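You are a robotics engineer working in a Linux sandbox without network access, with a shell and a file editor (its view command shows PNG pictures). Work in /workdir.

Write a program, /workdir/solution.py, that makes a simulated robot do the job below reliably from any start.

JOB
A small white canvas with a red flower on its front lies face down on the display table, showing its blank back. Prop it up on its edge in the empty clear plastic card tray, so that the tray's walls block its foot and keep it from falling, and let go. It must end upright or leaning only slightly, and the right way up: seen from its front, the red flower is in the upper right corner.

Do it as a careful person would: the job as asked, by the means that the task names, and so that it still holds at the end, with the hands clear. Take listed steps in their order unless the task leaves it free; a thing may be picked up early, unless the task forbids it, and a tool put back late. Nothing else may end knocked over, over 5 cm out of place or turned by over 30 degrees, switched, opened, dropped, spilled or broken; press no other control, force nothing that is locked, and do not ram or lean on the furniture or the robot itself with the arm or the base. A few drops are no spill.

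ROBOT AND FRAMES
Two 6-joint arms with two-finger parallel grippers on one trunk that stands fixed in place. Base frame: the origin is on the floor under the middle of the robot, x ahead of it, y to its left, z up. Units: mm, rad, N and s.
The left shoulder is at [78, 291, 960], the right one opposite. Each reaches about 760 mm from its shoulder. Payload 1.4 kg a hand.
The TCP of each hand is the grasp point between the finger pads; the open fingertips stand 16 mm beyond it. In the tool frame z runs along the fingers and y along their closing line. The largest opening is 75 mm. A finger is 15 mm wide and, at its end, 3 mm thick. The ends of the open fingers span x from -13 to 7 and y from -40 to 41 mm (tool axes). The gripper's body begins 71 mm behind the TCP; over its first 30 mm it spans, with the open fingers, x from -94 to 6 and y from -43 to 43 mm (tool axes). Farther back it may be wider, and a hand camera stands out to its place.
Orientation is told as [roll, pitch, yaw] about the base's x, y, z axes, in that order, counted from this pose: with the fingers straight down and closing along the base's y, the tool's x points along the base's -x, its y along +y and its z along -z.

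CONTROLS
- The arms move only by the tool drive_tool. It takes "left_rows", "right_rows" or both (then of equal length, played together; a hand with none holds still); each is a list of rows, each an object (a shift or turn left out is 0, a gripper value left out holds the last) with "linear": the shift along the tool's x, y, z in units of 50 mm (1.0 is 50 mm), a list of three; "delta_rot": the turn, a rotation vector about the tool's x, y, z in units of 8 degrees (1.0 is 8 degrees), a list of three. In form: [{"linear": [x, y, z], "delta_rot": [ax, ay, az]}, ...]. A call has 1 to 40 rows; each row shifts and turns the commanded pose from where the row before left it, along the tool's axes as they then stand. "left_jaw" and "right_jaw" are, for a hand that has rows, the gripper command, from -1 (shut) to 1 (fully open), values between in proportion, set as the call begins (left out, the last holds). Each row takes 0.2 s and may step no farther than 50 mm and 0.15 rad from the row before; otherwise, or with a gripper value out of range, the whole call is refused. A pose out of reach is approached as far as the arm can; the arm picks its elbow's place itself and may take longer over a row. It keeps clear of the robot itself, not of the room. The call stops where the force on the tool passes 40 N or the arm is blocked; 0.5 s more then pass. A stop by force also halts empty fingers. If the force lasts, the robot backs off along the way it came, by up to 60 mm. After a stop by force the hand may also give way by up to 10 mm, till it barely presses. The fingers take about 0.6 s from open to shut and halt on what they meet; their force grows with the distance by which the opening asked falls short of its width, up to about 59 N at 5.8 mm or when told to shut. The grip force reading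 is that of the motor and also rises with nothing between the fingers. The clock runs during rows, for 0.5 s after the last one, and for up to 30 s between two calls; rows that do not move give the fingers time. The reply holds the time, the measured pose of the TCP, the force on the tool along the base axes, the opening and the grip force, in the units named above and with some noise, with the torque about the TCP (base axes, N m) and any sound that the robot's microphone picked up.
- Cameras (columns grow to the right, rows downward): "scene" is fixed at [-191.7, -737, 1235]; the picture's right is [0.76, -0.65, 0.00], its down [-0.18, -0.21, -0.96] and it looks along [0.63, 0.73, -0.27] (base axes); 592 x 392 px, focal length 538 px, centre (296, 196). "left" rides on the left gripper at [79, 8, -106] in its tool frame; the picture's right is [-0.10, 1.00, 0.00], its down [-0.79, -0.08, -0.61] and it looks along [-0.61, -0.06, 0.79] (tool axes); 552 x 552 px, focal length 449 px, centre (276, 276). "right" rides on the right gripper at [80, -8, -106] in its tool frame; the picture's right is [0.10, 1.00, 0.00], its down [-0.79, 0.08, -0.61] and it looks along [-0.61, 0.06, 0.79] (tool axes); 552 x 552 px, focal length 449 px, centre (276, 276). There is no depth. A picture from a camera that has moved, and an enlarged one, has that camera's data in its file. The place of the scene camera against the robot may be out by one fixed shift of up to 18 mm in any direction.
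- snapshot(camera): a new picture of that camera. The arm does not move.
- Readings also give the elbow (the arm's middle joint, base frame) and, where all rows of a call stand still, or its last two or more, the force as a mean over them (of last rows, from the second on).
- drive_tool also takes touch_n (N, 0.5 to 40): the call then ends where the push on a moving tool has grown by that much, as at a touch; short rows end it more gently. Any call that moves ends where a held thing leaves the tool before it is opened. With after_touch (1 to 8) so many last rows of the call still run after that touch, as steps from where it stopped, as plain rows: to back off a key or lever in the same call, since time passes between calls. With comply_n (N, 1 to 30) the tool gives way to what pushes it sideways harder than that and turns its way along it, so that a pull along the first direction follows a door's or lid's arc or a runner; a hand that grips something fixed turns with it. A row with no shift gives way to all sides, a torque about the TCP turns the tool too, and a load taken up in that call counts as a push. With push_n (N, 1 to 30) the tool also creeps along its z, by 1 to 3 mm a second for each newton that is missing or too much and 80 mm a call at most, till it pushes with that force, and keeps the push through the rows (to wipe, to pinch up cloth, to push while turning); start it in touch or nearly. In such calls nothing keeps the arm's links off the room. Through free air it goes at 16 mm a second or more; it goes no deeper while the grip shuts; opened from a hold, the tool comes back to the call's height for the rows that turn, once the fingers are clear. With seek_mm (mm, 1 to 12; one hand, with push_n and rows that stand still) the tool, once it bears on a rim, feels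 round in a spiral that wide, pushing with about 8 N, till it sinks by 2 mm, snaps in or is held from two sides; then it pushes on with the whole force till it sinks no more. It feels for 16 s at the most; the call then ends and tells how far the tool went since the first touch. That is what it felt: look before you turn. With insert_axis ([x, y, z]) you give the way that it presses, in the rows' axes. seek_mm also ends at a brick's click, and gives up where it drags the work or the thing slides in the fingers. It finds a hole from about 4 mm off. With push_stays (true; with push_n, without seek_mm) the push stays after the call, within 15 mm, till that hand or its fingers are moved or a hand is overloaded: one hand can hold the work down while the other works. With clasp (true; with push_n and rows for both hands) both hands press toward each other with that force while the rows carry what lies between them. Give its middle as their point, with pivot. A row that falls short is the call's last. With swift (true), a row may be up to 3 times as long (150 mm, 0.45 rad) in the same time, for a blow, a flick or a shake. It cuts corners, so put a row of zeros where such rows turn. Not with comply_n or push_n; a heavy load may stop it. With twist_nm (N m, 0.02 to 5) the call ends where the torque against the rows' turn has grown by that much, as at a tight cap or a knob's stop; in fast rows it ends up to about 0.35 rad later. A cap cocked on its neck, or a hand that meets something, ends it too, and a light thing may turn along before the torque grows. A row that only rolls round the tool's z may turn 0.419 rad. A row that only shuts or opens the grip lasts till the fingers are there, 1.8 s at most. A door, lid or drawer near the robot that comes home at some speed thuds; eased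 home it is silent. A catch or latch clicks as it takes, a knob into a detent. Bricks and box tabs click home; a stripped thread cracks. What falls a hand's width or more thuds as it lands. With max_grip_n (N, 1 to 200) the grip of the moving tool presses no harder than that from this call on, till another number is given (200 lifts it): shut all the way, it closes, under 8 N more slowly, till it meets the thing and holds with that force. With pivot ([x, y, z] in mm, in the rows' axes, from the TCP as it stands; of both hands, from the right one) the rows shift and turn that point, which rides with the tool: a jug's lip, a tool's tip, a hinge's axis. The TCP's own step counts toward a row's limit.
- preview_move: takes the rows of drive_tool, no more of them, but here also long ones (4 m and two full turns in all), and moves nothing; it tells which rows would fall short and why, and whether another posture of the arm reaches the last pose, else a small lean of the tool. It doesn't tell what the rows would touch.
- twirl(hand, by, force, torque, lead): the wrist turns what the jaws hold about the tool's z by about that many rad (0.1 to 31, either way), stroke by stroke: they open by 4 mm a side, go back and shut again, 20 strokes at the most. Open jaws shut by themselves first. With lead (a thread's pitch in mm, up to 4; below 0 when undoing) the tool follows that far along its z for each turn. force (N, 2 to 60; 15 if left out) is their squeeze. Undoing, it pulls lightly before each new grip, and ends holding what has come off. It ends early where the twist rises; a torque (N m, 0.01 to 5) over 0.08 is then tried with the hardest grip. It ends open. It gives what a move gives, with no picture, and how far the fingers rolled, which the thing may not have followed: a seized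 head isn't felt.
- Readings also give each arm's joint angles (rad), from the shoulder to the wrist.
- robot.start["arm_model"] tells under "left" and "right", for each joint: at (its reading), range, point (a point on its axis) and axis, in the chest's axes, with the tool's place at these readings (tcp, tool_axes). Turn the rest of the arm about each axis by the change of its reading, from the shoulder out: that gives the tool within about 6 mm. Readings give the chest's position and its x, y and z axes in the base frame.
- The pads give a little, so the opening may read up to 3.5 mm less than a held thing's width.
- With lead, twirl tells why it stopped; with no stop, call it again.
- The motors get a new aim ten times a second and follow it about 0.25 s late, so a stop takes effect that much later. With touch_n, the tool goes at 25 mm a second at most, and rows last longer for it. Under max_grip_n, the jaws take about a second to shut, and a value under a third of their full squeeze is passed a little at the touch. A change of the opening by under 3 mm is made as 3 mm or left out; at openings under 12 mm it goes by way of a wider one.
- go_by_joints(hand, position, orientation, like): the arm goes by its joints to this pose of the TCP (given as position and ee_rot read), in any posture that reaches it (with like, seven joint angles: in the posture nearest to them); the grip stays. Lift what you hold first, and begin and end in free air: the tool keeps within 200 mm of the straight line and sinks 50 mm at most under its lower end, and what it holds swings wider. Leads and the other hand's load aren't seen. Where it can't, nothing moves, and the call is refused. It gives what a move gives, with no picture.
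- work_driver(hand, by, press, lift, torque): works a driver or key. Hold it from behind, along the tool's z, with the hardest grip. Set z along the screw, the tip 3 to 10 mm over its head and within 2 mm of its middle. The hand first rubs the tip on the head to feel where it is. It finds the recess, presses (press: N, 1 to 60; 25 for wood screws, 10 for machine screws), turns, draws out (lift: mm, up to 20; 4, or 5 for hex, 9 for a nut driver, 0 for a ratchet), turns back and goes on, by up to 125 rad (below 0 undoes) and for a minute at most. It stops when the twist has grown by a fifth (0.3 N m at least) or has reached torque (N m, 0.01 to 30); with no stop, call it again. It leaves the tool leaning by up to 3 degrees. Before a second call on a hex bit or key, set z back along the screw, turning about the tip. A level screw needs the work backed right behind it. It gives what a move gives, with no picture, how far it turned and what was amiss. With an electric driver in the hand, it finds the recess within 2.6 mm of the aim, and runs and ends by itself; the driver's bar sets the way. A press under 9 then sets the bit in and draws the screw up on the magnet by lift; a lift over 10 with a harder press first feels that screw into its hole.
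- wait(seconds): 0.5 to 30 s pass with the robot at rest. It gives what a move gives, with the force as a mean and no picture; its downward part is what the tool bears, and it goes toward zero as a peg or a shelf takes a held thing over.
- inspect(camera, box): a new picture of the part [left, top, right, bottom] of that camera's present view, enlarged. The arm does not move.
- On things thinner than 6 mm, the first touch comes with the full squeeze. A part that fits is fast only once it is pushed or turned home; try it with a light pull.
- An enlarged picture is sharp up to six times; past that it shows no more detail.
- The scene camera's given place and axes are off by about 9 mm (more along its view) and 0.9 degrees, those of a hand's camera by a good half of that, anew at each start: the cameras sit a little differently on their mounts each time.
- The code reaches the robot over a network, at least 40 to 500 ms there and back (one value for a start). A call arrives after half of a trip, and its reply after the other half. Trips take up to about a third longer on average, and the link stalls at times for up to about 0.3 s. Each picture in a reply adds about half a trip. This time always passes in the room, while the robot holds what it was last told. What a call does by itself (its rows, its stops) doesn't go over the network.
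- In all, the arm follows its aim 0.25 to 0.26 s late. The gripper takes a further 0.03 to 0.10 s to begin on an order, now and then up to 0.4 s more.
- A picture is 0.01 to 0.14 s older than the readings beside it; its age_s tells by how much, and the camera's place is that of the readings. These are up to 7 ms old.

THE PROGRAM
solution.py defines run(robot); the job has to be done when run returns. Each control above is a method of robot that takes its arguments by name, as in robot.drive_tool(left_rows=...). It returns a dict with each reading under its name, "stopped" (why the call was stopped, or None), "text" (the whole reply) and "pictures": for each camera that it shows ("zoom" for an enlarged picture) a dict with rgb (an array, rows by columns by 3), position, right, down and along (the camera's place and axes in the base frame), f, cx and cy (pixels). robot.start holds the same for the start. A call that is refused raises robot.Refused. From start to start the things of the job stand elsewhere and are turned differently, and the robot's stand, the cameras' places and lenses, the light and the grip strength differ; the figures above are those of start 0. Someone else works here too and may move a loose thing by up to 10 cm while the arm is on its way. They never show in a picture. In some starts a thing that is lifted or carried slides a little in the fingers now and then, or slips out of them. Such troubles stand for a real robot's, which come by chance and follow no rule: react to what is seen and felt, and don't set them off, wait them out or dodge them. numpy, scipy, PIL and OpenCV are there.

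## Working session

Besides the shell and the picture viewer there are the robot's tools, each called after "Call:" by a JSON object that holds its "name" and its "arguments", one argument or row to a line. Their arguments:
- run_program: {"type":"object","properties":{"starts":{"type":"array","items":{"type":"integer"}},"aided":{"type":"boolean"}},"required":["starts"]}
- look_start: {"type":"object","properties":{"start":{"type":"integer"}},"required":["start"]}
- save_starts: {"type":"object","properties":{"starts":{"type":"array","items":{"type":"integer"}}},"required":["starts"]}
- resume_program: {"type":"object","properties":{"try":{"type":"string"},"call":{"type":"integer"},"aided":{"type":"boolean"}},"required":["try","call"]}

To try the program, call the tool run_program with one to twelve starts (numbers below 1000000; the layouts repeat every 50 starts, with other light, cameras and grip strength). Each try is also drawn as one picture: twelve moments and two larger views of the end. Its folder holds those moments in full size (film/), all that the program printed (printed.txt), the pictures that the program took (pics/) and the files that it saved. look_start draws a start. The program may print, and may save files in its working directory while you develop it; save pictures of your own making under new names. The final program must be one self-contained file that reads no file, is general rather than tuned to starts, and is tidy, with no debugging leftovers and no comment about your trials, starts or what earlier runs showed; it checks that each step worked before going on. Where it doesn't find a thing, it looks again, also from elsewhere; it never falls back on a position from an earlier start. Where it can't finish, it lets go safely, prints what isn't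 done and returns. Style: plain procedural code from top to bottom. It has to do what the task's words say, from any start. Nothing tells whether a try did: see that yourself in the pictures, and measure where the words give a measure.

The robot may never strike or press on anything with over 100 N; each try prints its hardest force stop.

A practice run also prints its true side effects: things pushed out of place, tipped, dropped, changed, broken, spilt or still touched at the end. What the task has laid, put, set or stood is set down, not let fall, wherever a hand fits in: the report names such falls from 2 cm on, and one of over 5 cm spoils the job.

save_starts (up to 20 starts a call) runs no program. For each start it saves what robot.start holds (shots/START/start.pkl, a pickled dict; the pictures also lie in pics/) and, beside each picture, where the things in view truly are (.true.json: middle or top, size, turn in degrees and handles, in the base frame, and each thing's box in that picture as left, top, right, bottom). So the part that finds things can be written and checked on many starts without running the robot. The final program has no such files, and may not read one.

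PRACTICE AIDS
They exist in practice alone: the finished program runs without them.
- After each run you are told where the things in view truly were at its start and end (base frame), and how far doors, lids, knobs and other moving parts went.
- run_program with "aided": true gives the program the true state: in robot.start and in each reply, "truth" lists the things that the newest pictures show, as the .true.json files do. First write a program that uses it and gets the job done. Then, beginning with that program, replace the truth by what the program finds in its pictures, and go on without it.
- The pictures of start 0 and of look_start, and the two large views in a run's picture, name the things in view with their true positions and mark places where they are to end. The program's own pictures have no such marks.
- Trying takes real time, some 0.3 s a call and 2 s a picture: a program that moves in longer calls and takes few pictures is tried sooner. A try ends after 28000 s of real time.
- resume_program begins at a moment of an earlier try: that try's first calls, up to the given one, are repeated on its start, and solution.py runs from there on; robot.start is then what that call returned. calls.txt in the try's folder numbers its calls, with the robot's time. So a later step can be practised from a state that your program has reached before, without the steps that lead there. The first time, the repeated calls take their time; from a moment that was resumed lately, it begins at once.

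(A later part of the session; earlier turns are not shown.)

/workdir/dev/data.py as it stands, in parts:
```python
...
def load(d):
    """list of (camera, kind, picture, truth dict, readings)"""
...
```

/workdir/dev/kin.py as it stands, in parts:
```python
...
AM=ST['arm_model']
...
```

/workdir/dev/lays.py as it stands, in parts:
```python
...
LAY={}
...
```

```bash
cd /workdir; ls; ls dev runs; cat dev/base.py; cat dev/kin.py
```

```text
dev
lay.py
pics
runs
shots
solution.py
start0
dev:
aik.py
base.py
data.py
e1.py
e2.py
e3.py
e4.py
e5.py
e6.py
e7.py
f2.py
feas.py
j1.py
kin.py
lays.py
mont.py
t1.py
t2.py
t3.py
t4.py
t5.py
v1.py
v2.py
v3.py
v4.py
v5.py
vis.py

runs:
002_start1
005_start0
006_start0
007_start0
008_start0
009_start0
010_start2
011_start1
011_start11
011_start16
011_start2
011_start21
011_start25
011_start3
011_start33
011_start37
011_start4
011_start5
011_start7
import numpy as np, pickle, cv2
from scipy.spatial.transform import Rotation as Rot
np.set_printoptions(precision=2,suppress=True,linewidth=200)
R0=np.diag([-1.,1,-1])
def rv(v): return Rot.from_rotvec(v).as_matrix()
def logR(R): return Rot.from_matrix(R).as_rotvec()
def rpy2R(r): return Rot.from_euler('xyz',r).as_matrix()@R0
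def R2rpy(R): return Rot.from_matrix(R@R0).as_euler('xyz')
def unit(v): v=np.asarray(v,float); return v/np.linalg.norm(v)
S={}
LOG=[]
def begin(robot):
    S['robot']=robot; S['r']=dict(robot.start)
    for h in ('left','right'): S[h]=pose(h)
    LOG.append(('start',robot.start))
def pose(h):
    r=S['r']; return np.array(r[h+'_position'],float),rpy2R(r[h+'_ee_rot'])
def note(tag,r):
    S['r'].update(r); LOG.append((tag,r)); return r
def rows_to(P0,R0_,P1,R1,step=30,ang=0.12,nmin=1):
    w=logR(R0_.T@R1); n=int(max(nmin,np.ceil(np.linalg.norm(P1-P0)/step),np.ceil(np.linalg.norm(w)/ang)))
    rows=[]
    for i in range(n):
        Ri=R0_@rv(w*i/n)
        rows.append({'linear':(Ri.T@(P1-P0)/n/50).tolist(),'delta_rot':(w/n/np.radians(8)).tolist()})
    return rows
def move(h,P,R,jaw=None,step=30,ang=0.12,still=2,frm='cmd',**kw):
    P=np.array(P,float)
    P0,R0_=S[h] if frm=='cmd' else pose(h)
    rows=rows_to(P0,R0_,P,R,step,ang)+[{}]*still
    a={h+'_rows':rows}
    if jaw is not None: a[h+'_jaw']=jaw
    r=note('move',S['robot'].drive_tool(**a,**kw))
    S[h]=(P,R)
    p,Rm=pose(h)
    print('move',h,P,'err',p-P,'rot',np.degrees(logR(Rm@R.T)),'F',r[h+'_wrist_force'],'w',r[h+'_width'],'stop',r['stopped'],'t',r['time'],list(r.get('pictures',{})))
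    return r
def snap(c): return note('snap',S['robot'].snapshot(camera=c))['pictures'][c]
def zoom(c,box): return note('zoom',S['robot'].inspect(camera=c,box=[int(b) for b in box]))['pictures']['zoom']
def proj(pic,X):
    d=np.asarray(X,float)-pic['position']; z=d@pic['along']
    return np.stack([pic['cx']+pic['f']*(d@pic['right'])/z,pic['cy']+pic['f']*(d@pic['down'])/z],-1)
def save():
    pickle.dump(LOG,open('log.pkl','wb'))
def truth(name):
    for tag,r in LOG[::-1]:
        T=r.get('truth')
        if T:
            if isinstance(T,dict): T=T['things']
            for t in T:
                if t['name']==name: return t
def look_pose(h,target,dist,az,el,up=12):
    # camera at distance dist from target; az: heading of view, el: degrees below level; target 'up' degrees above the picture's middle
    az=np.radians(az);el=np.radians(el)
    v=np.array([np.cos(az)*np.cos(el),np.sin(az)*np.cos(el),-np.sin(el)])
    C=np.array(target)-dist*v
    pit=np.pi/2-el-np.radians(37.6-up)
    R=rpy2R([0,-pit,az])
    return C-R@np.array([80,8 if h=='left' else -8,-106.]),R
def tipnow(h):
    p,R=pose(h); return p+R@[7,0,16.]
def settle(h,P,R,n=3,gain=0.8,tol=1.5):
    for i in range(n):
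        p,Rm=pose(h); e=np.array(P)-p; w=logR(R@Rm.T)
        if np.linalg.norm(e)<tol and np.linalg.norm(w)<0.01: break
        Pc,Rc=S[h]
        move(h,Pc+gain*e,rv(gain*w)@Rc,still=1)
    p,Rm=pose(h); print('  settled',p-P,np.degrees(logR(Rm@R.T)))
def flatR(hd):
    p=np.radians(hd); z=np.array([np.cos(p),np.sin(p),0]); x=np.array([np.sin(p),-np.cos(p),0])
    return np.c_[x,np.cross(z,x),z]
def cv(): 
    t=truth('red flower canvas'); print('   canvas',t['centre'],t['yaw'],t['tilt']); return np.array(t['centre'])
import numpy as np, pickle
from scipy.spatial.transform import Rotation as Rot
R0=np.diag([-1.,1,-1])
def rv(v): return Rot.from_rotvec(v).as_matrix()
def logR(R): return Rot.from_matrix(R).as_rotvec()
def rpy2R(r): return Rot.from_euler('xyz',r).as_matrix()@R0
def R2rpy(R): return Rot.from_matrix(R@R0).as_euler('xyz')
ST=pickle.load(open('/workdir/shots/0/start.pkl','rb'))
AM=ST['arm_model']
IDX=[0,1,3,4,5,6]
def fk(h,q,AM=AM,full=False):
    m=AM[h]; R=np.eye(3); t=np.array([0,0,960.]); ax=[];pt=[]
    for k,i in enumerate(IDX):
        a=np.array(m['axis'][i]); a=a/np.linalg.norm(a); p=np.array(m['point'][i])
        ax.append(R@a); pt.append(R@p+t)
        Q=rv(a*(q[k]-m['at'][i])); t=t+R@(p-Q@p); R=R@Q
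    P=R@np.array(m['tcp'])+t; RR=R@np.array(m['tool_axes']).T
    return (P,RR,np.array(ax),np.array(pt)) if full else (P,RR)
def ik(h,P,R,q0=None,AM=AM):
    m=AM[h]; lo,hi=np.array(m['range'])[IDX].T
    q=np.array(m['at'])[IDX] if q0 is None else np.array(q0)
    for it in range(100):
        p,r,ax,pt=fk(h,q,AM,True)
        e=np.r_[(P-p)/200,logR(R@r.T)]
        if np.linalg.norm(e)<1e-4: break
        J=np.vstack([np.cross(ax,p-pt).T/200,ax.T])
        d=np.linalg.solve(J.T@J+1e-3*np.eye(6),J.T@e)
        d*=min(1,0.3/np.abs(d).max())
        q=np.clip(q+d,lo,hi)
    return q,np.linalg.norm(P-p),np.degrees(np.linalg.norm(logR(R@r.T)))
if __name__=='__main__':
    np.set_printoptions(precision=2,suppress=True)
    for h in ['left','right']:
        print(fk(h,np.array([0,0,1.57,0,1.57,0]),full=True))
        for P in [(560,80,760),(640,80,760),(700,80,760),(700,-20,760),(600,-100,850),(700,-10,850),(700,-110,850),(700,-110,940),(700,-10,940)]:
            s=''
            for pit in [0,15,30,45,60,75,90]:
                q,ep,er=ik(h,np.array(P,float),rpy2R([0,-np.radians(pit),0]))
                s+=f' {pit}:{ep:.0f}/{er:.0f}'
            print(h,P,s)
```

```bash
cd /workdir; cat dev/vis.py; cat dev/t2.py; cat dev/data.py; cat dev/lays.py
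```

```text
import itertools

import cv2
import numpy as np
from scipy.ndimage import gaussian_filter1d
from scipy.spatial.transform import Rotation

X, Y, Z = np.eye(3)
TABLE = 740.0
HALF = np.array([54.0, 12.5, 61.0])
STEP = 0.35


def turn(v):
    return cv2.Rodrigues(np.asarray(v, float))[0]


def turn_of(R):
    return Rotation.from_matrix(R).as_rotvec()


def about(axis, degrees):
    return turn(np.radians(degrees) * axis)


def unit(v):
    return v / (np.linalg.norm(v, axis=-1, keepdims=True) + 1e-12)


def edge_pieces(boxes, step):
    pieces = []
    for lo, hi in np.array(boxes, float):
        for k in range(3):
            i, j = (k + 1) % 3, (k + 2) % 3
            count = round((hi[k] - lo[k]) / step)
            for si, sj, n in itertools.product((-1, 1), (-1, 1), range(count)):
                where = np.zeros(3)
                where[[i, j, k]] = (si + 1) / 2, (sj + 1) / 2, (n + 0.5) / count
                axes = np.eye(3)
                pieces.append([lo + where * (hi - lo), axes[k] * (hi[k] - lo[k]) / count / 2, si * axes[i], sj * axes[j]])
    return np.array(pieces)


def tboxes(zf=1.2,xf=59.5,yf=30.5,yb=30,xb=59.5,hb=89.8,hl=21.5,xe=59,ye=28.5,he=60):
    return [[(-xf,-yf,zf),(xf,yf,zf)],[(-xb,yb,2),(xb,yb,hb)],[(-xb,-yb,2),(xb,-yb,hl)],[(-xe,-ye,2),(-xe,ye,he)],[(xe,-ye,2),(xe,ye,he)]]
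def tmodel(step=20,**k):
    M=edge_pieces(tboxes(**k),step); return M[M[:,0,2]!=2]
CANVAS = edge_pieces([[(-53.7, -12.3, -60.7), (53.7, 9.3, 60.7)]], 16)
TRAY = tmodel()
FACE_DOWN = about(X, -90)


def project(pic, points):
    d = points - pic['position']
    depth = np.maximum(d @ pic['along'], 1.0)
    return np.stack([pic['cx'] + pic['f'] * (d @ pic['right']) / depth,
                     pic['cy'] + pic['f'] * (d @ pic['down']) / depth], -1)


def sample(pic, image, points):
    uv = (project(pic, points) - 0.5).reshape(len(points), -1, 2).astype(np.float32)
    values = cv2.remap(image, uv, None, cv2.INTER_LINEAR, borderMode=cv2.BORDER_CONSTANT, borderValue=[np.nan] * 4)
    return values.reshape(points.shape[:-1] + image.shape[2:])


def channels(pic, where, blur):
    r, g, b = np.log(pic['rgb'].astype(np.float32) + 10).transpose(2, 0, 1)
    pixels = pic['f'] / np.linalg.norm(where - pic['position'])
    return cv2.GaussianBlur(np.dstack([(r + g + b) / 3, g - 0.75 * r - 0.25 * b, r - b]), (0, 0), max(0.6, blur * pixels))


def seen_pieces(pic, model, R, t, inner):
    mid, half, n1, n2 = (model @ R.T).transpose(1, 0, 2)
    mid = mid + t
    ray = unit(mid - pic['position'])
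    first, second = (n1 * ray).sum(1) < 0, (n2 * ray).sum(1) < 0
    across = np.cross(half, ray)
    keep = ((first | second) if inner else (first != second)) & (np.linalg.norm(across, axis=1) > 2)
    across = unit(across) * np.sign((across * (n1 + n2)).sum(1))[:, None]
    return mid[keep], half[keep], across[keep]


def grid(centre, reach, step):
    g = np.arange(-reach, reach + 0.1, step)
    return centre + np.stack(np.meshgrid(g, g, [0.0]), -1).reshape(-1, 3)


def search(pic, model, feature, turns, spots, gap, count):
    centre = spots.mean(0)
    score = []
    for R in turns:
        mid, _, across = seen_pieces(pic, model, R, centre, False)
        points = spots[:, None] + (mid - centre)
        contrast = sample(pic, feature, points - gap * across) - sample(pic, feature, points + gap * across)
        score.append(np.nan_to_num(np.clip(contrast, -1, 1)).mean(1))
    score = np.array(score)
    found = []
    for _ in range(count):
        k, i = np.unravel_index(score.argmax(), score.shape)
        found.append((turns[k], spots[i], score[k, i]))
        alike = np.einsum('kij,ij->k', np.array(turns), turns[k]) > 1 + 2 * np.cos(np.radians(20))
        score[np.ix_(alike, np.linalg.norm(spots - spots[i], axis=1) < 15)] = -1
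    return found


PAR=dict(gl=0.01,gc=0.003,sm=1.0,clip=40,cap=4.,ccap=10.)
def edge_strength(pic, image, model, R, t, reach):
    mid, half, across = seen_pieces(pic, model, R, t, model is CANVAS)
    offsets = np.arange(-round(reach / STEP) - 3, round(reach / STEP) + 4) * STEP
    points = (mid[:, None, None] + offsets[:, None, None] * across[:, None, None]
              + np.linspace(-0.9, 0.9, 24)[:, None] * half[:, None, None])
    strip = sample(pic, image, points).mean(2)
    slope = np.nan_to_num(strip[:, :-6][:, :] * 0 + strip[:, 2:-4] - strip[:, 4:-2])
    if model is CANVAS:
        strength = np.linalg.norm(slope, axis=2) / 0.006 / PAR['ccap']
    else:
        energy = np.minimum((slope[..., 0] / PAR['gl']) ** 2, PAR['clip']) + np.clip(slope[..., 1] / PAR['gc'], 0, 3) ** 2
        strength = np.sqrt(gaussian_filter1d(energy, PAR['sm'] / STEP, axis=1, mode='nearest')) / PAR['cap']
    return mid, across, offsets[3:-3], strength


def refine(pic, image, model, R0, t0, loose, spreads=(4, 4, 2.5, 1.5, 1, 0.7, 0.7), start=None):
    R, t = start or (R0, t0)
    prior = np.diag(1 / np.square(loose))
    for spread in spreads:
        mid, across, offsets, strength = edge_strength(pic, image, model, R, t, 3 * spread + 3)
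        before, after = np.roll(strength, 1, 1), np.roll(strength, -1, 1)
        peaks = (strength >= before) * (strength > after) * np.minimum(strength, 1) ** 2
        peaks[:, [0, -1]] = 0
        at = offsets + STEP * np.clip(0.5 * (before - after) / np.minimum(before - 2 * strength + after, -1e-6), -0.5, 0.5)
        J = np.hstack([across, np.radians(np.cross(mid - t, across))])
        drift = np.r_[t - t0, np.degrees(turn_of(R @ R0.T))]
        step = np.zeros(6)
        for _ in range(6):
            near = peaks * np.exp(-0.5 * ((at - (J @ step)[:, None]) / spread) ** 2)
            total = near.sum(1)
            weight = total / (total + 0.15) / spread ** 2
            aim = (near * at).sum(1) / (total + 1e-9)
            step = np.linalg.solve((J.T * weight) @ J + prior, J.T @ (weight * aim) - prior @ drift)
        R, t = turn(np.radians(step[3:])) @ R, t + step[:3]
    _, _, offsets, strength = edge_strength(pic, image, model, R, t, 8)
    energy = strength ** 2 + 0.003
    here = energy[:, np.abs(offsets) < 0.8].mean(1)
    return R, t, float(np.log(0.3 + 0.7 * here / np.quantile(energy, 0.6, axis=1)).clip(max=2).mean())


def canvas_feature(pic, where):
    image = channels(pic, where, 2.8)
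    return (image[..., 0] + 0.5 * image[..., 2]) / 0.25


def tray_feature(pic, where):
    fine, wide = channels(pic, where, 1.6), channels(pic, where, 4)
    busy = cv2.blur(np.abs(fine - wide) @ np.float32([1 / 0.12, 1 / 0.03, 1 / 0.04]), (5, 5))
    return np.where(busy < 1, fine[..., 1] / 0.015, np.float32(np.nan))


def find_edge(pic, canvas):
    along = np.arange(-260, 261, 4.0)
    back = np.arange(-220, 30, 0.5)
    image = channels(pic, canvas, 1.0)[..., 0]
    best = (-1, None, None)
    for degrees in np.arange(-15, 15.1, 0.5):
        inward, side = about(Z, degrees)[:, :2].T
        origin = np.r_[canvas[:2], TABLE]
        rows = sample(pic, image, origin + back[:, None, None] * inward + along[:, None] * side)
        jump = np.nan_to_num(np.clip((rows[:-8] - rows[8:]) / 0.15, -1, 1) * 0.7 + 0.3 * np.clip((rows[:-8] - rows[8:]) / 0.6, -1, 1))
        score = np.abs(jump.mean(1))
        if score.max() > best[0]:
            best = (score.max(), origin + back[score.argmax() + 4] * inward, inward)
    return best


def draw(pic, model, R, t, solid, im=None, col=(255, 0, 0), k=1):
    if im is None: im = cv2.resize(pic['rgb'], None, fx=k, fy=k)
    mid, half, out = seen_pieces(pic, model, R, t, solid)
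    for a, b in zip(project(pic, mid - .4 * half), project(pic, mid + .4 * half)):
        cv2.line(im, tuple(((a * k - .5) * 16).astype(int)), tuple(((b * k - .5) * 16).astype(int)), col, 1, cv2.LINE_AA, 4)
    return im
def arr(pic): return {k: np.array(v) if k != 'file' else v for k, v in pic.items()}
from vis import *; from data import *; import time,sys,pickle
np.set_printoptions(precision=0,suppress=True,linewidth=200)
OUT=[]
for d in runs('011'):
    D=load(d); o=d[-3:]
    for i,j in ((1,2),(0,3),(4,5)):
        h,tag,p,T,cur=D[i]; p=arr(p); C=np.array(T['red flower canvas']['centre']); pz=arr(D[j][2])
        c0=np.array([660,0,752.5])
        F=search(p,CANVAS,canvas_feature(p,c0),[about(Z,a)@FACE_DOWN for a in range(-90,90,8)],grid(c0,220,6),7,5)
        img=channels(p,C,.3)
        G=[refine(p,img,CANVAS,R,t,[50,50,25,4,4,30]) for R,t,s in F]
        R,t,q=max(G,key=lambda g:g[2]); q2=max([g[2] for g in G if np.linalg.norm(g[1]-t)>20]+[0])
        o+=f' || C{np.linalg.norm(t-C):3.0f} {q:.1f}/{q2:.1f}'
        Q=about(Z,T['red flower canvas']['yaw']-180)@FACE_DOWN@R.T
        for pp in (p,pz):
            pp['position']=np.r_[C[:2],752.5]+Q@(pp['position']-t)
            for k in('right','down','along'): pp[k]=Q@pp[k]
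        s,e,n=find_edge(p,C); o+=f' E{e[0]-C[0]+54:4.0f} {np.degrees(n[1]):4.1f} {s:.2f}'
        tt=T['right card tray']; Tt=np.r_[tt['top'][:2],740.]; Rt=about(Z,tt['yaw'])
        F=search(p,TRAY,tray_feature(p,c0),[about(Z,a) for a in range(0,360,8)],grid(np.array([660,-80,740.]),160,5),4,6)
        rank=[k for k,f in enumerate(F) if np.linalg.norm(f[1]-Tt)<25 and np.linalg.norm(turn_of(f[0]@Rt.T))<.3]
        img=channels(pz,Tt,.3)
        G=[refine(pz,img,TRAY,R,t,[30,30,5,1.5,1.5,30]) for R,t,s in F]
        R,t,q=max(G,key=lambda g:g[2]); q2=max([g[2] for g in G if np.linalg.norm(g[1]-t)>10 or np.linalg.norm(turn_of(g[0]@R.T))>.2]+[0])
        OUT.append((p,pz,R,t,Rt,Tt))
        o+=f' T r{(rank+["-"])[0]} {F[0][2]:.2f} {np.linalg.norm(t-Tt):3.0f} {np.degrees(np.linalg.norm(turn_of(R@Rt.T))):3.0f} {q:.2f}/{q2:.2f}'
    print(o)
pickle.dump(OUT,open('/tmp/tray.pkl','wb'))
import pickle,glob,numpy as np
def load(d):
    """list of (camera, kind, picture, truth dict, readings)"""
    L=pickle.load(open(d+'/log.pkl','rb')); out=[]; T={}; cur={}; last=None
    for tag,r in L:
        cur={**cur,**{k:v for k,v in r.items() if k not in('pictures','truth','text')}}
        for t in r.get('truth') or []: T={**T,t['name']:t}
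        if tag in('snap','zoom'):
            for k,p in r['pictures'].items():
                h=min(('left','right'),key=lambda h:np.linalg.norm(np.array(cur[h+'_position'])-p['position']))
                out.append((h,tag,p,T,cur))
    return out
def runs(n): return sorted(glob.glob(f'/workdir/runs/{n}_start*'),key=lambda s:int(s.split('start')[1]))
import json,numpy as np
LAY={}
for s in range(50):
    T={}
    for c in ['scene','left','right']:
        for t in json.load(open(f'/workdir/shots/{s}/pics/000_{c}.true.json'))['things']: T[t['name']]=t
    t=T.get('right card tray') or T['right acrylic card tray']
    LAY[s]=(np.array(T['red flower canvas']['centre']),np.array((t.get('top') or t['centre'])[:2]+[740.]),t['yaw'])
```

View /workdir/start0/pics/000_scene.png

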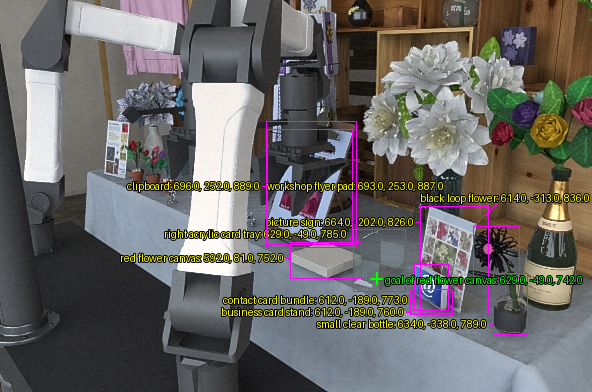

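```bash
cd /workdir; cat dev/aik.py dev/feas.py dev/f2.py dev/e5.py dev/e6.py dev/e7.py; python -c "
import sys; sys.path.insert(0,'dev')
from lays import *
from kin import *
for s in range(50): print(s, LAY[s][0], LAY[s][1]-LAY[s][0], LAY[s][2])
import pprint; pprint.pprint(AM)
"
```

```text
import numpy as np
from kin import *
# analytic-ish IK: heading by fixed point, then planar two-link
def aik(h,P,R):
    s=1 if h=='left' else -1
    W=P-R@np.array([44,0,166.4])   # where roll and yaw axes meet
    d=W-np.array([60,300*s,960]); a=np.arctan2(d[1],d[0]); r=np.hypot(d[0],d[1])-20
    M=rv([0,0,-a])@R; z=M[:,2]
    q5=np.arcsin(np.clip(z[1],-1,1)); th=np.arctan2(-z[2],z[0])  # pitch down of link 4
    f=np.array([np.cos(th),-np.sin(th)]); u=np.array([np.sin(th),np.cos(th)])
    J4=np.array([r,d[2]])-74*f
    D=np.hypot(*J4)
    B=rv([0,th,0])@rv([0,0,q5]); x=B.T@M[:,0]; q6=np.arctan2(x[1],-x[2])
    l1,l2=264,252.2
    c=np.clip((D*D+l2*l2-l1*l1)/(2*D*l2),-1,1)
    fore=-np.arctan2(J4[1],J4[0])+np.arccos(c)+np.arctan2(60,245)
    q4=th-fore
    return 516.2-D,np.degrees(q4),np.degrees(q5),np.degrees(q6)
def margin(h,P,R):
    m,q4,q5,q6=aik(h,P,R)
    return min(m/2,88-abs(q4),88-abs(q5),118-abs(q6))
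if __name__=='__main__':
    rng=np.random.default_rng(0)
    for i in range(6):
        h=['left','right'][i%2]
        q=np.array([0.5,0.5,1.4,0,1.57,0])+rng.uniform(-.7,.7,6)
        P,R=fk(h,q); print(np.round(aik(h,P,R),1),np.round(np.degrees(q[3:])-[0,90,0],1))
from aik import *
from lays import LAY
def place(tray,yaw,end,phi,up):
    a=np.radians(yaw+180*end); u=np.array([np.cos(a),np.sin(a),0]); Z=np.array([0,0,1.]); p=np.radians(phi)
    z=u*np.cos(p)-Z*np.sin(p); x=-u*np.sin(p)-Z*np.cos(p)
    R=np.c_[x,np.cross(z,x),z]
    return tray-u*(54-16)+Z*(2+122-17+up),R
seen=set()
for s,(c,t,yaw) in LAY.items():
    k=(tuple(t),yaw)
    if k in seen: continue
    seen.add(k); o=f'{s:2d} {t[:2]} {yaw:5.0f}'
    for h in('left','right'):
        for end in(0,1):
            ok=[phi for phi in range(0,95,5) if min(margin(h,*place(t,yaw,end,phi,u)) for u in(0,75))>5]
            if ok: o+=f' | {h[0]} hd{(yaw+180*end+180)%360-180:.0f} {ok[0]}..{ok[-1]}'
    print(o)
for c in [(592,81),(592,31),(592,-19),(642,81),(642,31),(642,-19)]:
    for h in('left','right'):
        ok=[]
        for hd in range(-60,65,5):
            p=np.radians(hd); z=np.array([np.cos(p),np.sin(p),0]); x=np.array([np.sin(p),-np.cos(p),0])
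            R=np.c_[x,np.cross(z,x),z]; P=np.array([c[0]-38-38,c[1]+44,752])
            if min(margin(h,P,R),margin(h,P-60*z,R))>5: ok.append(hd)
        print(c,h,ok[:1],ok[-1:])
from aik import *
from lays import LAY
def rz(a): return rv([0,0,np.radians(a)])
print('max tip x for hook, z=752')
for h in('left','right'):
  for dip in (45,38,30,22,15):
    o=f'{h} dip{dip}'
    for y in (120,81,31,-19,-70):
        best=(0,0)
        for hd in (0,-10,-20,-30) if h=='left' else (0,10,20,30):
            R=rpy2R([0,-np.radians(90-dip),np.radians(hd)])
            xs=[x for x in range(600,820,2) if margin(h,np.array([x,y,752.])-R@[7,0,16],R)>2]
            if hd==0: x0=max(xs) if xs else 0
            if xs and max(xs)>best[0]: best=(max(xs),hd)
        o+=f' | y{y}: {x0} {best}'
    print(o)
def look_pose(h,target,dist,az,el,up=12):
    az=np.radians(az);el=np.radians(el)
    v=np.array([np.cos(az)*np.cos(el),np.sin(az)*np.cos(el),-np.sin(el)])
    C=np.array(target)-dist*v
    R=rpy2R([0,-(np.pi/2-el-np.radians(37.6-up)),az])
    return C-R@np.array([80,8,-106.]),R
for s in (0,3,4,16,33,25):
    c,t,yaw=LAY[s]; print(s,c,t,yaw)
    for el in (25,35,45,55):
        o=f' el{el}'
        for d in (420,520):
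            for az in (-75,-65,-55,-45):
                P,R=look_pose('left',t+[0,0,60],d,az,el,16)
                o+=f' {margin("left",P,R):4.0f}'
            o+=f' {P.round()} |'
        print(o)
def run(robot):
    begin(robot)
    C=cv(); edge=C[0]-54
    P,R=look_pose('right',C+[-54,0,40],330,50,12)
    move('right',P+[-60,0,100],R)
    move('right',P,R)
    R=rpy2R([0,-np.radians(52),0])
    tip=R@np.array([7,0,16.])
    far=C+[54,0,13]
    move('left',far-tip+[-30,0,70],R,jaw=0.7)
    move('left',far-tip+[25,0,25],R)
    snap('right');C=cv();far=C+[54,0,13]
    move('left',far-tip+[25,0,25],R)
    move('left',far-tip+[25,0,-16],R,step=10)
    snap('right')
    d=C[0]-edge-22
    for k in (0.3,0.6,0.8,1.0):
        move('left',far-tip+[25-k*(d+20),0,-16],R,step=5); print(tipnow('left')); cv()
    snap('right')
    move('left',far-tip+[25-d,0,-10],R,step=5)
    move('left',far-tip+[25-d,0,60],R,step=15)
    snap('right');C=cv()
    P,R=look_pose('left',[600,30,820],330,-65,20)
    move('left',P,R)
    R=flatR(3); G=C+[-54+10,44,0]
    move('right',G-90*R[:,2]+[0,0,60],R)
    snap('right')
    move('right',G-50*R[:,2]+[0,0,-50],R)
    snap('right')
    move('right',G-50*R[:,2],R); settle('right',G-50*R[:,2],R)
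    snap('right');snap('left')
    move('right',S['right'][0]+50*R[:,2],S['right'][1],step=10); settle('right',G,R)
    snap('right');snap('left');cv()
    move('right',*S['right'],jaw=-1,still=6,max_grip_n=40);cv()
    snap('left')
    Pc,Rc=S['right']
    for dz in (10,20,30,40,60):
        r=move('right',Pc+[0,0,dz],Rc,step=5,still=3);cv(); print(r['right_joint angles'],r['right_mean force'],r['right_wrist_torque'])
    snap('left')
    R=rpy2R([0,-np.radians(85),np.radians(10)])
    move('right',[540,60,920],R);cv()
    snap('left');snap('right');snap('scene')
    save()
def run(robot):
    begin(robot)
    T=np.array([380,-90,930.])
    P,R=look_pose('left',T,480,-70,25,14)
    move('left',P,R)
    az,el=np.radians(-70),np.radians(25)
    v=np.array([np.cos(az)*np.cos(el),np.sin(az)*np.cos(el),-np.sin(el)])
    z=np.array([np.cos(az+np.pi/2),np.sin(az+np.pi/2),0])
    y=-v; x=np.cross(y,z)
    R=np.c_[x,y,z]
    move('right',T+90*z,R,jaw=1); snap('left'); zoom('left',[126,20,426,320]); snap('right')
    R2=R@rv([0,0,np.pi/2])
    if R2[:,0]@v<0: R2=R@rv([0,0,-np.pi/2])
    move('right',T+90*z,R2); snap('left'); zoom('left',[126,20,426,320])
    for j in (0.3,-0.3,-1):
        move('right',T+90*z,R2,jaw=j,still=5); zoom('left',[126,20,426,320]); snap('right'); snap('left')
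    save()
def zoom_at(c,pic,X,half):
    u=proj(pic,X); r=pic['f']*half/np.linalg.norm(X-np.array(pic['position']))
    u=np.clip(u,r,552-r)
    return zoom(c,[u[0]-r,u[1]-r,u[0]+r,u[1]+r])
def run(robot):
    begin(robot)
    move('left',*look_pose('left',[630,0,750],450,-35,50,14))
    move('right',*look_pose('right',[630,-20,750],450,25,50,14))
    pl=snap('left'); pr=snap('right')
    C=cv(); t=truth('right card tray'); T=np.array(t['top'])+[0,0,35]
    zoom_at('right',pr,T,125); zoom_at('left',pl,T,125)
    move('left',*look_pose('left',T+[0,0,20],500,-50,32,18))
    pl=snap('left'); zoom_at('left',pl,T,125)
    save()
0 [592.  81. 752.] [  37. -130.  -12.] 13.0
1 [593.  81. 752.] [  15. -116.  -12.] 9.0
2 [643.  81. 752.] [  13. -127.  -12.] 158.0
3 [592. -19. 752.] [  19. -147.  -12.] -167.0
4 [643.  31. 752.] [  23. -133.  -12.] 145.0
5 [643.  31. 752.] [  -3. -136.  -12.] 88.0
6 [643.  81. 752.] [  43. -145.  -12.] -160.0
7 [593.  31. 752.] [   7. -136.  -12.] 144.0
8 [593.  31. 752.] [  48. -140.  -12.] 177.0
9 [643.  31. 752.] [  31. -142.  -12.] 7.0
10 [592. -19. 752.] [  10. -137.  -12.] 162.0
11 [592. -19. 752.] [  69. -135.  -12.] 90.0
12 [643.  31. 752.] [  20. -125.  -12.] 2.0
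13 [593.  31. 752.] [  22. -142.  -12.] 170.0
14 [643.  31. 752.] [  18. -164.  -12.] 1.0
15 [593.  31. 752.] [  19. -125.  -12.] 166.0
16 [643.  81. 752.] [  36. -141.  -12.] -149.0
17 [592. -19. 752.] [  30. -130.  -12.] -19.0
18 [593.  81. 752.] [  45. -133.  -12.] -4.0
19 [593.  31. 752.] [  41. -156.  -12.] -174.0
20 [593.  31. 752.] [  40. -120.  -12.] -3.0
21 [593.  31. 752.] [  41. -141.  -12.] 151.0
22 [593.  31. 752.] [   9. -143.  -12.] 8.0
23 [593.  31. 752.] [  14. -128.  -12.] 178.0
24 [593.  31. 752.] [  26. -123.  -12.] -10.0
25 [642.  81. 752.] [109. -91. -12.] 1.0
26 [593.  31. 752.] [  13. -143.  -12.] 157.0
27 [593.  31. 752.] [  29. -129.  -12.] 8.0
28 [593.  31. 752.] [  36. -135.  -12.] 92.0
29 [643.  31. 752.] [  11. -137.  -12.] 170.0
30 [593.  81. 752.] [  37. -145.  -12.] 4.0
31 [643.  31. 752.] [  25. -150.  -12.] -14.0
32 [592. -19. 752.] [  37. -143.  -12.] 160.0
33 [642. -19. 752.] [109. -91. -12.] 1.0
34 [642.  31. 752.] [109. -91. -12.] 1.0
35 [592.  81. 752.] [109. -91. -12.] 1.0
36 [592. -19. 752.] [109. -91. -12.] 1.0
37 [592.  31. 752.] [109. -91. -12.] 1.0
38 [642. -19. 752.] [109. -91. -12.] 1.0
39 [642.  31. 752.] [109. -91. -12.] 1.0
40 [592.  81. 752.] [109. -91. -12.] 1.0
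41 [592. -19. 752.] [109. -91. -12.] 1.0
42 [592.  31. 752.] [109. -91. -12.] 1.0
43 [642.  31. 752.] [109. -91. -12.] 1.0
44 [592.  81. 752.] [109. -91. -12.] 1.0
45 [592. -19. 752.] [109. -91. -12.] 1.0
46 [592.  31. 752.] [109. -91. -12.] 1.0
47 [592.  31. 752.] [109. -91. -12.] 1.0
48 [592.  31. 752.] [109. -91. -12.] 1.0
49 [592.  31. 752.] [109. -91. -12.] 1.0
{'left': {'at': [0.4749, 0.15429, 0.0, 1.63293, 1.35228, 1.56137, 0.47298],
          'axis': [[0.0, 0.0, -1.0],
                   [0.4573, 0.8893, 0.0],
                   [0.0, 0.0, 0.0],
                   [0.4573, 0.8893, 0.0],
                   [0.4573, 0.8893, 0.0],
                   [0.8893, -0.4573, 0.002],
                   [0.0025, 0.0093, 1.0]],
          'point': [[60.0, 300.0, -40.9],
                    [77.8, 290.8, 0.0],
                    [77.8, 290.8, 0.0],
                    [113.9, 272.3, 260.9],
                    [338.1, 157.0, 266.8],
                    [373.4, 138.9, 192.9],
                    [338.2, 156.6, 157.6]],
          'range': [[-2.58309, 3.01942],
                    [-1.53589, 2.05949],
                    [0.0, 0.0],
                    [0.03491, 3.05433],
                    [-1.53589, 1.53589],
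                    [0.03491, 3.10669],
                    [-2.05949, 2.05949]],
          'slides': [False, False, False, False, False, False, False],
          'tcp': [293.8, 155.5, 26.7],
          'tool_axes': [[-1.0, 0.002, 0.0025],
                        [0.002, 1.0, -0.0093],
                        [-0.0025, -0.0093, -1.0]]},
 'right': {'at': [0.57439, 0.32952, 0.0, 1.41459, 1.39399, 1.56207, 0.57299],
           'axis': [[0.0, 0.0, 1.0],
                    [-0.5433, 0.8395, 0.0],
                    [0.0, 0.0, 0.0],
                    [-0.5433, 0.8395, 0.0],
                    [-0.5433, 0.8395, 0.0],
                    [-0.8395, -0.5433, -0.0036],
                    [-0.0017, 0.0093, -1.0]],
           'point': [[60.0, -300.0, -40.9],
                     [76.8, -289.1, 0.0],
                     [76.8, -289.1, 0.0],
                     [148.5, -242.7, 249.8],
                     [359.8, -106.0, 266.7],
                     [393.2, -84.4, 192.8],
                     [360.0, -105.5, 157.4]],
           'range': [[-2.58309, 3.01942],
                     [-1.53589, 2.05949],
                     [0.0, 0.0],
                     [0.03491, 3.05433],
                     [-1.53589, 1.53589],
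                     [0.03491, 3.10669],
                     [-2.05949, 2.05949]],
           'slides': [False, False, False, False, False, False, False],
           'tcp': [315.7, -104.4, 26.4],
           'tool_axes': [[-1.0, -0.0013, 0.0017],
                         [-0.0013, 1.0, 0.0093],
                         [-0.0017, 0.0093, -1.0]]}}
```

```bash
cd /workdir; cat dev/mont.py; python - <<'E'
import sys; sys.path.insert(0,'dev')
from data import *
import cv2
ims=[]
for d in ['runs/011_start1','runs/011_start33']:
    D=load(d); ims.append(np.hstack([D[i][2]['rgb'][::-1,::-1] for i in (1,0,4)]))
cv2.imwrite('/tmp/a.png',np.vstack(ims)[...,::-1])
E
cat runs/009_start0/printed.txt | head -80
```

```text
import sys
from PIL import Image
out=sys.argv[1]; n=int(sys.argv[2]); fs=sys.argv[3:]
ims=[Image.open(f).convert('RGB') for f in fs]
w=max(i.size[0] for i in ims);h=max(i.size[1] for i in ims)
M=Image.new('RGB',(w*n,h*((len(ims)+n-1)//n)))
for i,im in enumerate(ims): M.paste(im,((i%n)*w,(i//n)*h))
M.save(out)
   canvas [592.0, 81.0, 752.0] 180.0 90
move right [349.75 -59.4  959.32] err [-0.25  0.2  -2.42] rot [-0.26  0.45 -0.5 ] F [2.1, 2.8, 0.7] w 74.9 stop None t 3.3 []
move right [409.75 -59.4  859.32] err [-3.65 -1.    0.08] rot [-0.42  0.44 -0.29] F [-3.1, -0.9, 0.6] w 74.9 stop None t 5.3 []
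move left [607.7   81.   850.37] err [-3.6  -2.4   0.93] rot [-0.64  0.49 -0.29] F [-4.9, 2.0, 1.3] w 64.0 stop None t 9.0 []
move left [662.7   81.   805.37] err [-0.3  -2.7   6.43] rot [-0.59 -0.6   0.32] F [-7.0, 2.6, 0.6] w 64.0 stop None t 10.8 []
   canvas [592.0, 81.0, 752.0] 180.0 90
move left [662.7   81.   805.37] err [-0.2  -2.6   6.43] rot [-0.59 -0.6   0.32] F [-6.5, 2.0, 1.8] w 64.0 stop None t 12.8 []
move left [662.7   81.   764.37] err [ 1.6  -3.1   9.63] rot [-0.42 -0.6   0.14] F [-0.8, 0.5, 2.5] w 64.0 stop None t 15.1 []
move left [647.1   81.   764.37] err [ 7.2  -2.2   4.43] rot [-0.75 -1.41 -0.03] F [7.4, -2.3, -2.2] w 64.0 stop None t 17.6 []
[662.97  78.6  753.64]
   canvas [589.0, 82.0, 752.0] -179.0 90
move left [631.5   81.   764.37] err [ 9.5  -0.9   6.23] rot [-0.81 -1.92  0.11] F [5.3, -2.2, -0.1] w 64.0 stop None t 19.6 []
[649.81  79.9  755.52]
   canvas [579.0, 83.0, 752.0] -179.0 90
move left [621.1   81.   764.37] err [ 9.9  -0.4   7.43] rot [-0.84 -1.98  0.17] F [5.8, -2.5, -0.8] w 64.0 stop None t 21.4 []
[639.83  80.4  756.73]
   canvas [571.0, 83.0, 752.0] -179.0 90
move left [610.7   81.   764.37] err [11.3  -1.1   8.93] rot [-1.   -2.33  0.23] F [4.7, -1.3, -0.8] w 64.0 stop None t 23.3 []
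[630.92  79.67 758.29]
   canvas [564.0, 83.0, 752.0] -179.0 90
move left [630.7   81.   770.37] err [ 0.1  -2.4   5.33] rot [-0.42 -0.6   0.14] F [-5.7, 1.7, 1.7] w 64.0 stop None t 26.0 []
move left [630.7   81.   840.37] err [ -4.7    0.3  -14.27] rot [0.39 0.95 0.21] F [-0.2, -0.4, -2.4] w 64.0 stop None t 28.3 []
   canvas [564.0, 83.0, 752.0] -179.0 90
move left [517.2  188.65 913.11] err [-1.8   0.25 -6.91] rot [0.35 0.85 0.29] F [-1.3, -1.0, -2.1] w 64.0 stop None t 32.0 []
move right [430.12 122.29 812.  ] err [2.38 0.21 2.3 ] rot [-0.14  0.38  0.28] F [-1.4, -3.5, 3.7] w 74.9 stop None t 36.1 []
move right [470.07 124.38 702.  ] err [-3.97  1.52 15.3 ] rot [ 0.53 -0.27 -0.18] F [-3.5, -5.5, 6.9] w 74.9 stop None t 38.2 []
move right [470.07 124.38 752.  ] err [-5.27 -2.38  3.  ] rot [-0.82  0.35 -0.18] F [1.9, 4.4, -4.7] w 74.9 stop None t 40.4 []
move right [474.28 126.29 749.6 ] err [-4.78 -0.29 12.1 ] rot [ 0.05 -0.1  -0.04] F [-1.6, -2.7, 2.1] w 74.9 stop None t 41.6 []
move right [474.74 125.   741.84] err [-4.54  1.5  15.76] rot [ 0.62 -0.4   0.04] F [-2.1, -5.0, 4.6] w 74.9 stop None t 42.9 []
move right [474.63 123.3  737.36] err [-4.13  0.6  12.54] rot [ 0.24 -0.23  0.01] F [-0.6, -0.6, 0.5] w 74.9 stop None t 44.1 []
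  settled [ 0.43 -0.48 -2.1 ] [-0.23  0.09 -0.01]
move right [524.56 125.92 737.36] err [-8.56  0.68 15.54] rot [ 0.19 -0.47 -0.68] F [-7.2, -7.3, 6.8] w 74.9 stop None t 47.3 []
move right [527.76 126.24 736.64] err [-11.36   0.56  16.26] rot [-0.03 -0.57 -1.75] F [-6.4, -2.4, 3.3] w 74.9 stop None t 48.5 []
move right [530.64 126.4  735.92] err [-13.84   0.    16.98] rot [-0.07 -0.84 -2.49] F [-4.5, 1.1, 1.4] w 74.9 stop None t 49.8 []
move right [533.2  126.88 735.2 ] err [-16.3   -0.48  17.5 ] rot [-0.15 -1.08 -3.16] F [-6.1, -0.4, 3.1] w 74.6 stop None t 51.0 []
  settled [-3.1 -0.6  0.7] [-0.1  -0.3  -0.87]
   canvas [564.0, 83.0, 752.0] -179.0 90
move right [533.2  126.88 735.2 ] err [-3.    1.22 20.3 ] rot [ 1.4  -1.35 -0.2 ] F [3.5, 5.7, -0.3] w 24.4 stop None t 56.0 []
   canvas [567.0, 83.0, 753.0] -180.0 90
move right [533.2  126.88 745.2 ] err [-4.1  -0.08 11.3 ] rot [ 0.77 -0.72 -0.02] F [4.2, 5.6, -2.0] w 24.4 stop None t 58.4 []
   canvas [566.0, 82.0, 753.0] -180.0 91
[0.99, 1.709, 0.0, 0.824, -0.962, 2.466, -1.557] [4.43, 7.22, -3.9] [0.03, -0.01, 0.03]
move right [533.2  126.88 755.2 ] err [-5.5  -2.18  2.8 ] rot [-0.22 -0.   -0.01] F [3.0, 5.2, -1.7] w 24.4 stop None t 60.2 []
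   canvas [565.0, 80.0, 755.0] -179.0 92
[0.99, 1.676, 0.0, 0.876, -0.96, 2.466, -1.555] [4.15, 6.54, -4.0] [0.07, -0.06, 0.01]
move right [533.2  126.88 765.2 ] err [-6.8  -4.58 -5.1 ] rot [-1.27  0.82 -0.02] F [1.8, 2.8, -5.1] w 24.4 stop None t 62.0 []
   canvas [563.0, 77.0, 757.0] -180.0 93
[0.99, 1.639, 0.0, 0.934, -0.955, 2.466, -1.553] [2.14, 3.29, -5.12] [-0.01, -0.05, 0.02]
move right [533.2  126.88 775.2 ] err [-6.4  -3.88 -3.6 ] rot [-1.27  0.82 -0.02] F [4.3, 5.5, -6.2] w 24.4 stop None t 63.9 []
   canvas [564.0, 78.0, 768.0] -180.0 93
[0.988, 1.597, 0.0, 0.974, -0.953, 2.466, -1.553] [4.5, 6.92, -7.5] [0.04, 0.01, 0.0]
move right [533.2  126.88 795.2 ] err [-6.   -3.08 -4.4 ] rot [-1.15  0.71 -0.02] F [3.2, 3.6, -3.6] w 24.4 stop None t 66.1 []
   canvas [564.0, 79.0, 787.0] -180.0 93
[0.99, 1.529, 0.0, 1.037, -0.949, 2.466, -1.553] [3.94, 5.62, -5.9] [0.03, 0.01, 0.01]
move right [540.  60. 920.] err [-5.9  0.4 -2.3] rot [-1.43  0.87 -0.15] F [3.1, 3.0, -2.0] w 24.4 stop None t 70.6 []
   canvas [559.0, 63.0, 864.0] -170.0 12
```

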